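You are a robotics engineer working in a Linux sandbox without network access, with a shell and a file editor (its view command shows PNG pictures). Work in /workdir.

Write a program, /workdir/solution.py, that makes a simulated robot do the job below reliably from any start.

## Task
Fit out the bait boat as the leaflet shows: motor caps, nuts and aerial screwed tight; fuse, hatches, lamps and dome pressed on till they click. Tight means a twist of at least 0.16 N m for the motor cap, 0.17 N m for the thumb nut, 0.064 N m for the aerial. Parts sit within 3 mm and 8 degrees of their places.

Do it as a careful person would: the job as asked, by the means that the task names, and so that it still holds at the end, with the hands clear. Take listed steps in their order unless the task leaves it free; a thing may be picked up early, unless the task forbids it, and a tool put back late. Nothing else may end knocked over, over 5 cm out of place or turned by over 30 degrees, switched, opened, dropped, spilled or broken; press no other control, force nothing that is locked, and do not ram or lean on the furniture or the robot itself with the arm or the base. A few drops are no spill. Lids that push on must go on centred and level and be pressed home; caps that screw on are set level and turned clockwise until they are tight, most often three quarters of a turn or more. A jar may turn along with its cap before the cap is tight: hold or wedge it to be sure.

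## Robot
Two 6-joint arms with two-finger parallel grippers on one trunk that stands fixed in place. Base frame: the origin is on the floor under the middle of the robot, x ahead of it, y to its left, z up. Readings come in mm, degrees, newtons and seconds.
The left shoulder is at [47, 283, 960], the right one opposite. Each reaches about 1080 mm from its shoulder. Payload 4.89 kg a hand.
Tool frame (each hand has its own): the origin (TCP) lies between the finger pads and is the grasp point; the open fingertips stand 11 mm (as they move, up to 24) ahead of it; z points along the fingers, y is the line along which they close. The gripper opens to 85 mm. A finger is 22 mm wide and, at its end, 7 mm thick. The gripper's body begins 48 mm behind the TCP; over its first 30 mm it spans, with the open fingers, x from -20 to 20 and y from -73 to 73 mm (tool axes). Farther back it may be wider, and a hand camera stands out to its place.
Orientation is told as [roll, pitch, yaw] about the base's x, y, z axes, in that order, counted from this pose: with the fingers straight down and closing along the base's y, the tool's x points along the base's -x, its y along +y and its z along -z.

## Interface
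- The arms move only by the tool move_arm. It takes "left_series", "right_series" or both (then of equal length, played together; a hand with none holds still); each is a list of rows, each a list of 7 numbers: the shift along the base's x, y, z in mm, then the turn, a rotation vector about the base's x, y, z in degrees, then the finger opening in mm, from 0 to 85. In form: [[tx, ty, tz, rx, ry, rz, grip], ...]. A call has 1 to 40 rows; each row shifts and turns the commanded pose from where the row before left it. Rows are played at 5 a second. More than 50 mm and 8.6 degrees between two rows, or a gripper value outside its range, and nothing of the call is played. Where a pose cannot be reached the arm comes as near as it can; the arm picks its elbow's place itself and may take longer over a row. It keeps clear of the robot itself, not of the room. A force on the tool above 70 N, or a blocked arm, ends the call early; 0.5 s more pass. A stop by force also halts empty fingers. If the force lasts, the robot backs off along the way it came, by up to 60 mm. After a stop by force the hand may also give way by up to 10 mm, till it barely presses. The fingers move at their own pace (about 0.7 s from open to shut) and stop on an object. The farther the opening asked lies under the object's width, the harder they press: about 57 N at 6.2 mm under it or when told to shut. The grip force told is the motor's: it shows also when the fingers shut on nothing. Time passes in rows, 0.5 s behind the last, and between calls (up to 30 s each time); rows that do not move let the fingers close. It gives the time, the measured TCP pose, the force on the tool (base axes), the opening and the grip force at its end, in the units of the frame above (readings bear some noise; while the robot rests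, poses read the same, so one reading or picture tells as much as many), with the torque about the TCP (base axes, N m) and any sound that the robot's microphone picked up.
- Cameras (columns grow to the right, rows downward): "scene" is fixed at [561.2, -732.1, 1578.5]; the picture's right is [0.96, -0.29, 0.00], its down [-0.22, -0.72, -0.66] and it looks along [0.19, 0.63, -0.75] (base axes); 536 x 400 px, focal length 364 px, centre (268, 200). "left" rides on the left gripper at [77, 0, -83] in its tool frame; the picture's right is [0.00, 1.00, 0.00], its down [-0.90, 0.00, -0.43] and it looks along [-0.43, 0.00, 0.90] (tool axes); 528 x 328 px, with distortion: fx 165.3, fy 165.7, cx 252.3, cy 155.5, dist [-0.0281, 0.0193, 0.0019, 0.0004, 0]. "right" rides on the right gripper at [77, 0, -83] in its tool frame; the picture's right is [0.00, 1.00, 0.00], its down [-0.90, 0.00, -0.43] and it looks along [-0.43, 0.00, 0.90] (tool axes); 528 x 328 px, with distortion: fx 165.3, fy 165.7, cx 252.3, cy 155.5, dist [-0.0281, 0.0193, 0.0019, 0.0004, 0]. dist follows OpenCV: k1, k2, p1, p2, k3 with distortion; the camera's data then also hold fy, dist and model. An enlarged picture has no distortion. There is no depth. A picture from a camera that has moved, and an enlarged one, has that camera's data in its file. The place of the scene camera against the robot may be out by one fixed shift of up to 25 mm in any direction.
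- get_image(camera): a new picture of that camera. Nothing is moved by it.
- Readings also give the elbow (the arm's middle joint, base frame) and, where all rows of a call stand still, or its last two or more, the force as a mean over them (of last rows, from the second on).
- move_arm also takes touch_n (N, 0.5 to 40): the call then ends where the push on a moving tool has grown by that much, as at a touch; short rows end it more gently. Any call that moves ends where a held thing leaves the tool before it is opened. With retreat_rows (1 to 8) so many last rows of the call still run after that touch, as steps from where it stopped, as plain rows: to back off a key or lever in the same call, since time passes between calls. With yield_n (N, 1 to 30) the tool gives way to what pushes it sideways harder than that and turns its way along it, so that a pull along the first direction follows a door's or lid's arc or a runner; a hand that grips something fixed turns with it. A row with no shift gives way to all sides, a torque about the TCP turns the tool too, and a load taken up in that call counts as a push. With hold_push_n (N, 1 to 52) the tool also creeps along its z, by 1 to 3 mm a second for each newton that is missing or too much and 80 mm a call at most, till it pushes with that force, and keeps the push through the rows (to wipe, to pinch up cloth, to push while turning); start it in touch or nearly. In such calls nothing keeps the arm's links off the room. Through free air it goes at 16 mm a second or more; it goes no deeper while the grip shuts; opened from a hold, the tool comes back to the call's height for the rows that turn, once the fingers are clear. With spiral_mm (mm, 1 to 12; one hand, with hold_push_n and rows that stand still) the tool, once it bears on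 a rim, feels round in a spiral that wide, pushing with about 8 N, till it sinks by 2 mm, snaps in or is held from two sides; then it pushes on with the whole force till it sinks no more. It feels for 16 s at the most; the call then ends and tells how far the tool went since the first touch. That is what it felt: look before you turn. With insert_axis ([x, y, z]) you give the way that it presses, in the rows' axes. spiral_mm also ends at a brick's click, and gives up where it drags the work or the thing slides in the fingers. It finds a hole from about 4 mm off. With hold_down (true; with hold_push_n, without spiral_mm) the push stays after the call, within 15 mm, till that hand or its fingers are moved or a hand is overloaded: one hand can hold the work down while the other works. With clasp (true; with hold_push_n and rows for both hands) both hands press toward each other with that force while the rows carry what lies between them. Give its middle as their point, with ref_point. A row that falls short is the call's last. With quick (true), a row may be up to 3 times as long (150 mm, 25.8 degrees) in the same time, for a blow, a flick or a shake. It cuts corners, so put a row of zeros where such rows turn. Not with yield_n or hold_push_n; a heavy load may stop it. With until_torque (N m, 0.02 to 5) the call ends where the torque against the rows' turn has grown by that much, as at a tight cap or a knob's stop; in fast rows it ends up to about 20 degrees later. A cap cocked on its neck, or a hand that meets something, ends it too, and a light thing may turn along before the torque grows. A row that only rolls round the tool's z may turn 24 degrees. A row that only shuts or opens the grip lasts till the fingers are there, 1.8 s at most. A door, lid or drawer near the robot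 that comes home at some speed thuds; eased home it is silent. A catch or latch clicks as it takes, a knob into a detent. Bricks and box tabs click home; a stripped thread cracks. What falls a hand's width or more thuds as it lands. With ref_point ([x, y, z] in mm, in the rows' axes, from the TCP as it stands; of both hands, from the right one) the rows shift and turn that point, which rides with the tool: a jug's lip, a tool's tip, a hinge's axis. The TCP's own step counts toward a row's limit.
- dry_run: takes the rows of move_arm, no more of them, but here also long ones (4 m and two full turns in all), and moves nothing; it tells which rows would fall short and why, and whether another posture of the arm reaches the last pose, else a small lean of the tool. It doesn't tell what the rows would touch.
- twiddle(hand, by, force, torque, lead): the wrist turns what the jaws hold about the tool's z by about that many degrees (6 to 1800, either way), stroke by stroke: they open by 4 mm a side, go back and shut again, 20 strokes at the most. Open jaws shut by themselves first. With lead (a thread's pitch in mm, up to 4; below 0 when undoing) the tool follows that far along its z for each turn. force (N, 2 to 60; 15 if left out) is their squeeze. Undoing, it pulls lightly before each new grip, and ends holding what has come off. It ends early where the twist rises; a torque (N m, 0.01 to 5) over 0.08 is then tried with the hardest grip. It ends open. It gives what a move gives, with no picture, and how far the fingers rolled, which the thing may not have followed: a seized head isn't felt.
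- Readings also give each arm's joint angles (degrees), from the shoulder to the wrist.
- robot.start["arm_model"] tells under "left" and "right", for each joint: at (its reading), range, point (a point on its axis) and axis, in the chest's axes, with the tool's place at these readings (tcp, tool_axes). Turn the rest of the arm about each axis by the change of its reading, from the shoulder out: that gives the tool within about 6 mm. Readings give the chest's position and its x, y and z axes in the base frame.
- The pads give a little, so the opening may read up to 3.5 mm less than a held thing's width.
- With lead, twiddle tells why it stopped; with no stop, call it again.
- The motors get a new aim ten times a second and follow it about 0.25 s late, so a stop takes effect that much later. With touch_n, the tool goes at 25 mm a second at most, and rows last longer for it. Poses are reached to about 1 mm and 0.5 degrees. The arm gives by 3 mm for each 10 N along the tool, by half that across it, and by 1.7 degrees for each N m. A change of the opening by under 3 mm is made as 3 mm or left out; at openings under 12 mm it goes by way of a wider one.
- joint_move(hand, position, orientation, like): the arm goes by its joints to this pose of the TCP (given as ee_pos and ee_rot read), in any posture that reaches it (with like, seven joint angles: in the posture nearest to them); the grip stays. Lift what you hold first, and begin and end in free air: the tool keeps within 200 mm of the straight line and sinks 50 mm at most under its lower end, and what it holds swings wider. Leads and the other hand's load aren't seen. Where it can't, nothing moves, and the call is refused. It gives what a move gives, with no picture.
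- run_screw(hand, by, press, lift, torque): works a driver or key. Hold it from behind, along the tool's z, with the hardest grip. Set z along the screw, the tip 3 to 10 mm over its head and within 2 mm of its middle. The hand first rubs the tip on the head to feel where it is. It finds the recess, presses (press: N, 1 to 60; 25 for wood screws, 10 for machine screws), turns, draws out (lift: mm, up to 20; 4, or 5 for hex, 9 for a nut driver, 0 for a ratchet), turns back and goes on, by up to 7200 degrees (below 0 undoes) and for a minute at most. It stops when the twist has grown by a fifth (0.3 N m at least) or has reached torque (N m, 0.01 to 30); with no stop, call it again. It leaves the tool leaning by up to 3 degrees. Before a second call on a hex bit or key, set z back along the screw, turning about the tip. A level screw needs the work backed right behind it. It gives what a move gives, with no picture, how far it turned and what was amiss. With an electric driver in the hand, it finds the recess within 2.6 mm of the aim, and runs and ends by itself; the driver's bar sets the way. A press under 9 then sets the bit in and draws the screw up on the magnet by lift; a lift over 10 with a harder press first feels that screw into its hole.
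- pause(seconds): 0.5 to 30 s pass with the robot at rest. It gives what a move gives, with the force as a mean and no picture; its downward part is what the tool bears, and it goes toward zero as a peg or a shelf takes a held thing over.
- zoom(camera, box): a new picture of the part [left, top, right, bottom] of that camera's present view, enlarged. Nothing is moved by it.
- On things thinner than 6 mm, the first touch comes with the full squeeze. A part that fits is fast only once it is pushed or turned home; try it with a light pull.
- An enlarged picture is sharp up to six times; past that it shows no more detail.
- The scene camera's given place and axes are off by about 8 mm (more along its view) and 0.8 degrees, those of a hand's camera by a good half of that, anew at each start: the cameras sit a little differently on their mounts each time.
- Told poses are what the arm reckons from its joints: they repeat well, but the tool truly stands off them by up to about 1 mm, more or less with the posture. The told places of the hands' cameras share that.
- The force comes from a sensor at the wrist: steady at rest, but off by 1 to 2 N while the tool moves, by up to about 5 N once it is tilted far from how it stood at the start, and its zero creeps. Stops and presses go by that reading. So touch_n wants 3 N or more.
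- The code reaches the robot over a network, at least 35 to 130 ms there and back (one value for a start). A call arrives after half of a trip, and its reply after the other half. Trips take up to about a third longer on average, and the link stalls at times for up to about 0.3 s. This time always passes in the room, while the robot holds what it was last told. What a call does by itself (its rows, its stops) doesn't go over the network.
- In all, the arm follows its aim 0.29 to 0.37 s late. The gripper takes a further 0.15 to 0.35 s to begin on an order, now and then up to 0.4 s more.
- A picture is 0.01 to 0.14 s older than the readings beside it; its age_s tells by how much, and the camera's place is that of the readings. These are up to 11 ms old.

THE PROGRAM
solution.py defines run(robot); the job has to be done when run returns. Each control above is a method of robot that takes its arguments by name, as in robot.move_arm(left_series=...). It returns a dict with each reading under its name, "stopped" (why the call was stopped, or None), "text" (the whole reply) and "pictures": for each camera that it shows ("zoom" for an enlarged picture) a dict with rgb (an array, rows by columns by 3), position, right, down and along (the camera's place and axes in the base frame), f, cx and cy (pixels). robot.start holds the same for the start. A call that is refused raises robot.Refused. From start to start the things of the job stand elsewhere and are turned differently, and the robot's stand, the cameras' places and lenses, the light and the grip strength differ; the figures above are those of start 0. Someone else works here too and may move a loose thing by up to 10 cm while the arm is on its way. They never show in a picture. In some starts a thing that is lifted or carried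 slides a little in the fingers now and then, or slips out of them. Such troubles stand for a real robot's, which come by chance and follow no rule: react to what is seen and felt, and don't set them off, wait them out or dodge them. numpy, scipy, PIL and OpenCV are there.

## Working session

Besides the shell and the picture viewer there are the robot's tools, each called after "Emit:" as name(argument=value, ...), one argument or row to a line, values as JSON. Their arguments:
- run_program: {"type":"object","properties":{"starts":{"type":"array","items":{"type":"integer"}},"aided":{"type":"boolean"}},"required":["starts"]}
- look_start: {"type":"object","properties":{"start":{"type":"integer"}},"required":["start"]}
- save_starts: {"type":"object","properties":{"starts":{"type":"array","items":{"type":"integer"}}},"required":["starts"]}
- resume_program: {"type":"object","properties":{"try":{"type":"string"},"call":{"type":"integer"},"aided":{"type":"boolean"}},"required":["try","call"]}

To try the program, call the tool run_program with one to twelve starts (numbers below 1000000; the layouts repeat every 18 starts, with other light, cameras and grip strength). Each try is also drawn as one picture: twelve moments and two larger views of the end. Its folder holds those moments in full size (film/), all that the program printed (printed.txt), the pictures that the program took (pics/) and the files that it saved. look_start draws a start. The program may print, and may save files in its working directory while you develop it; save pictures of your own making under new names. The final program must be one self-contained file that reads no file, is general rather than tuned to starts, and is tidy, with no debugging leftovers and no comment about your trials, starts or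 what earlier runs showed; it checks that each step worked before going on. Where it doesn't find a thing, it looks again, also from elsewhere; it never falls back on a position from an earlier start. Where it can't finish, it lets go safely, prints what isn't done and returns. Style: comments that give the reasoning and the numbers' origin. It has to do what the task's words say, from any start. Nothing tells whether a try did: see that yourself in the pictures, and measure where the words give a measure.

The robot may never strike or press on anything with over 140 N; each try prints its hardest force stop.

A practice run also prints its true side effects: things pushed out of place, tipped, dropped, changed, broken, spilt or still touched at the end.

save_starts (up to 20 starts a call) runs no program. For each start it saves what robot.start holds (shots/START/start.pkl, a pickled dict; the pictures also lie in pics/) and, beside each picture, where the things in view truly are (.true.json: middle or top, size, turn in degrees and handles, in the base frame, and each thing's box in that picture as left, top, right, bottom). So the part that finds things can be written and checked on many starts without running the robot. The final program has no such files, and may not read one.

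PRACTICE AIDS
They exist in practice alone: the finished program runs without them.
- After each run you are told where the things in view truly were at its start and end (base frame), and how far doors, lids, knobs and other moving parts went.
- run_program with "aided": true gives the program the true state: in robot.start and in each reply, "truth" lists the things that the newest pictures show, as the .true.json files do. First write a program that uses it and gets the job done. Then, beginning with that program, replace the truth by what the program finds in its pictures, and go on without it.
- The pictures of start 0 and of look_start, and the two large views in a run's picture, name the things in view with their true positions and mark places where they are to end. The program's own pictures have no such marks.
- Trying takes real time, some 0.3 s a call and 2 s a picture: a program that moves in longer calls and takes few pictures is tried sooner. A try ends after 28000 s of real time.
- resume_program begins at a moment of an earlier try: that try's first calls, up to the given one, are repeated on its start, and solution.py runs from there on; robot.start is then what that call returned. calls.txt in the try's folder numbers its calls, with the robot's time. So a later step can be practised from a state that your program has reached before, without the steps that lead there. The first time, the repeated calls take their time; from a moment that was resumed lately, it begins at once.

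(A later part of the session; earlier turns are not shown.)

Emit:
run_program(
  starts=[42,38,39,45],
)

```text
start 42: the program ran to its end; ended at 1504 s after 655 calls; force stops 0; side effects: none; picture: runs/020_start42/film.png
truly, at the start (base frame, mm): drive motor middle [713.0, 267.0, 767.0], turned 14.0 degrees; battery pack middle [511.0, 537.0, 766.0], turned -83.0 degrees; drive motor middle [627.0, 287.0, 767.0], turned 104.0 degrees; battery pack middle [748.0, 421.0, 766.0], turned 109.0 degrees; receiver middle [824.0, -211.0, 756.0], turned 53.0 degrees; bait hopper middle [489.0, -138.0, 768.0], turned -84.0 degrees; carry handle middle [495.0, 61.0, 777.0], turned -100.0 degrees; motor cap middle [465.0, 252.0, 754.0], turned 59.0 degrees; battery hatch middle [830.0, 151.0, 752.0], turned 83.0 degrees; thumb nut middle [596.0, -391.0, 745.0], turned 65.0 degrees; motor cap middle [548.0, 438.0, 754.0], turned 5.0 degrees; battery hatch middle [715.0, -330.0, 752.0], turned -90.0 degrees; thumb nut middle [521.0, -250.0, 745.0], turned 29.0 degrees; fuse middle [554.0, -503.0, 744.0], turned 13.0 degrees; bow hatch middle [630.0, -291.0, 753.0], turned -14.0 degrees; red lamp middle [842.0, -386.0, 751.0], turned -147.0 degrees
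truly, at the end (base frame, mm): drive motor middle [599.0, 134.0, 829.0], turned -121.0 degrees; battery pack middle [591.0, 24.0, 826.0], turned -90.0 degrees; drive motor middle [730.0, 134.0, 829.0], turned -138.0 degrees; battery pack middle [737.0, 23.0, 826.0], turned 90.0 degrees; receiver middle [665.0, -128.0, 836.0], turned -90.0 degrees; bait hopper middle [663.0, 24.0, 826.0], turned -90.0 degrees; carry handle middle [665.0, 24.0, 881.0], turned -90.0 degrees; motor cap middle [598.0, 134.0, 847.0], turned 106.0 degrees; battery hatch middle [591.0, 24.0, 845.0], turned 90.0 degrees; thumb nut middle [664.0, 126.0, 857.0], turned -71.0 degrees; motor cap middle [730.0, 134.0, 847.0], turned -112.0 degrees; battery hatch middle [737.0, 24.0, 845.0], turned -90.0 degrees; thumb nut middle [665.0, -78.0, 857.0], turned -47.0 degrees; bow hatch middle [665.0, -141.0, 845.0], turned -90.0 degrees; red lamp middle [739.0, -76.0, 847.0], turned -105.0 degrees; green lamp middle [591.0, -76.0, 847.0], turned -180.0 degrees
battery: the battery slipped out of the fingers
battery: the battery slipped out of the fingers

start 38: the program ran to its end; ended at 1454 s after 616 calls; force stops 0; side effects: none; picture: runs/020_start38/film.png
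truly, at the start (base frame, mm): drive motor middle [683.0, 476.0, 767.0], turned 72.0 degrees; battery pack middle [591.0, 288.0, 766.0], turned -111.0 degrees; drive motor middle [970.0, 233.0, 767.0], turned 113.0 degrees; battery pack middle [891.0, 168.0, 766.0], turned -66.0 degrees; receiver middle [692.0, -393.0, 756.0], turned 125.0 degrees; bait hopper middle [534.0, -263.0, 768.0], turned -114.0 degrees; carry handle middle [519.0, 14.0, 777.0], turned 91.0 degrees; motor cap middle [541.0, 192.0, 754.0], turned 156.0 degrees; battery hatch middle [844.0, 364.0, 752.0], turned 157.0 degrees; thumb nut middle [635.0, -248.0, 745.0], turned -55.0 degrees; motor cap middle [565.0, 451.0, 754.0], turned -101.0 degrees; battery hatch middle [793.0, -343.0, 752.0], turned 21.0 degrees; thumb nut middle [650.0, -310.0, 745.0], turned -86.0 degrees; fuse middle [601.0, -535.0, 744.0], turned 30.0 degrees; bow hatch middle [877.0, -218.0, 753.0], turned -100.0 degrees; red lamp middle [845.0, -422.0, 751.0], turned -23.0 degrees
truly, at the end (base frame, mm): drive motor middle [782.0, 86.0, 829.0], turned 132.0 degrees; battery pack middle [643.0, -23.0, 826.0], turned 89.0 degrees; drive motor middle [651.0, 86.0, 829.0], turned 173.0 degrees; battery pack middle [788.0, -24.0, 826.0], turned 89.0 degrees; receiver middle [715.0, -176.0, 836.0], turned 89.0 degrees; bait hopper middle [717.0, -24.0, 826.0], turned 90.0 degrees; carry handle middle [716.0, -24.0, 881.0], turned -90.0 degrees; motor cap middle [650.0, 86.0, 847.0], turned 173.0 degrees; battery hatch middle [789.0, -25.0, 845.0], turned -90.0 degrees; thumb nut middle [715.0, -127.0, 857.0], turned 171.0 degrees; motor cap middle [782.0, 85.0, 847.0], turned -127.0 degrees; battery hatch middle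 [643.0, -24.0, 845.0], turned 90.0 degrees; thumb nut middle [716.0, 77.0, 857.0], turned 110.0 degrees; bow hatch middle [715.0, -190.0, 845.0], turned -91.0 degrees; red lamp middle [789.0, -125.0, 847.0], turned -94.0 degrees; green lamp middle [641.0, -124.0, 847.0], turned 104.0 degrees

start 39: the program ran to its end; ended at 1493 s after 630 calls; force stops 0; side effects: none; picture: runs/020_start39/film.png
truly, at the start (base frame, mm): drive motor middle [844.0, 305.0, 767.0], turned 141.0 degrees; battery pack middle [1018.0, 231.0, 766.0], turned 165.0 degrees; drive motor middle [947.0, 69.0, 767.0], turned 29.0 degrees; battery pack middle [731.0, 281.0, 766.0], turned -169.0 degrees; receiver middle [714.0, -289.0, 756.0], turned -128.0 degrees; bait hopper middle [583.0, -191.0, 768.0], turned -76.0 degrees; carry handle middle [586.0, 17.0, 777.0], turned -94.0 degrees; motor cap middle [660.0, 536.0, 754.0], turned -114.0 degrees; battery hatch middle [627.0, 345.0, 752.0], turned 106.0 degrees; thumb nut middle [531.0, 21.0, 745.0], turned 3.0 degrees; motor cap middle [544.0, 408.0, 754.0], turned -15.0 degrees; battery hatch middle [829.0, -419.0, 752.0], turned 93.0 degrees; thumb nut middle [662.0, -204.0, 745.0], turned -143.0 degrees; fuse middle [557.0, -325.0, 744.0], turned -69.0 degrees; bow hatch middle [724.0, -380.0, 753.0], turned 102.0 degrees; red lamp middle [766.0, -527.0, 751.0], turned 80.0 degrees
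truly, at the end (base frame, mm): drive motor middle [832.0, 137.0, 829.0], turned -161.0 degrees; battery pack middle [691.0, 28.0, 826.0], turned 89.0 degrees; drive motor middle [700.0, 138.0, 829.0], turned 148.0 degrees; battery pack middle [837.0, 26.0, 826.0], turned 89.0 degrees; receiver middle [761.0, -124.0, 836.0], turned 89.0 degrees; bait hopper middle [765.0, 28.0, 826.0], turned 88.0 degrees; carry handle middle [764.0, 29.0, 881.0], turned 89.0 degrees; motor cap middle [832.0, 136.0, 847.0], turned 126.0 degrees; battery hatch middle [837.0, 26.0, 845.0], turned -91.0 degrees; thumb nut middle [762.0, -74.0, 857.0], turned -75.0 degrees; motor cap middle [700.0, 139.0, 847.0], turned 3.0 degrees; battery hatch middle [691.0, 29.0, 845.0], turned 89.0 degrees; thumb nut middle [765.0, 130.0, 857.0], turned -68.0 degrees; fuse middle [760.0, -156.0, 836.0], turned 89.0 degrees; bow hatch middle [761.0, -137.0, 845.0], turned -91.0 degrees; red lamp middle [836.0, -74.0, 847.0], turned -106.0 degrees
bow hatch: it isn't where it was seen
green lamp: it isn't where it was seen

start 45: the program ran to its end; ended at 1472 s after 605 calls; force stops 0; side effects: none; picture: runs/020_start45/film.png
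truly, at the start (base frame, mm): drive motor middle [782.0, 333.0, 767.0], turned -134.0 degrees; battery pack middle [739.0, 416.0, 766.0], turned 6.0 degrees; drive motor middle [553.0, 579.0, 767.0], turned 179.0 degrees; battery pack middle [644.0, 546.0, 766.0], turned -133.0 degrees; receiver middle [838.0, -322.0, 756.0], turned -102.0 degrees; bait hopper middle [506.0, -167.0, 768.0], turned 77.0 degrees; carry handle middle [506.0, 46.0, 777.0], turned 89.0 degrees; motor cap middle [638.0, 337.0, 754.0], turned -109.0 degrees; battery hatch middle [901.0, 163.0, 752.0], turned -129.0 degrees; thumb nut middle [551.0, -75.0, 745.0], turned 47.0 degrees; motor cap middle [562.0, 416.0, 754.0], turned -22.0 degrees; battery hatch middle [705.0, -274.0, 752.0], turned -121.0 degrees; thumb nut middle [514.0, -287.0, 745.0], turned 108.0 degrees; fuse middle [889.0, -144.0, 744.0], turned -175.0 degrees; bow hatch middle [628.0, -505.0, 753.0], turned 45.0 degrees; red lamp middle [887.0, -73.0, 751.0], turned 109.0 degrees
truly, at the end (base frame, mm): drive motor middle [784.0, 187.0, 829.0], turned -74.0 degrees; battery pack middle [644.0, 77.0, 826.0], turned -90.0 degrees; drive motor middle [652.0, 188.0, 829.0], turned -16.0 degrees; battery pack middle [790.0, 76.0, 826.0], turned 90.0 degrees; receiver middle [715.0, -74.0, 836.0], turned -90.0 degrees; bait hopper middle [718.0, 79.0, 826.0], turned -91.0 degrees; carry handle middle [717.0, 79.0, 881.0], turned -91.0 degrees; motor cap middle [783.0, 187.0, 847.0], turned 89.0 degrees; battery hatch middle [790.0, 77.0, 845.0], turned -91.0 degrees; thumb nut middle [717.0, 180.0, 857.0], turned 171.0 degrees; motor cap middle [651.0, 188.0, 847.0], turned 10.0 degrees; battery hatch middle [644.0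, 78.0, 845.0], turned -90.0 degrees; thumb nut middle [716.0, -24.0, 857.0], turned 20.0 degrees; fuse middle [716.0, -106.0, 836.0], turned 90.0 degrees; bow hatch middle [715.0, -87.0, 845.0], turned -91.0 degrees; red lamp middle [790.0, -23.0, 847.0], turned -117.0 degrees
```

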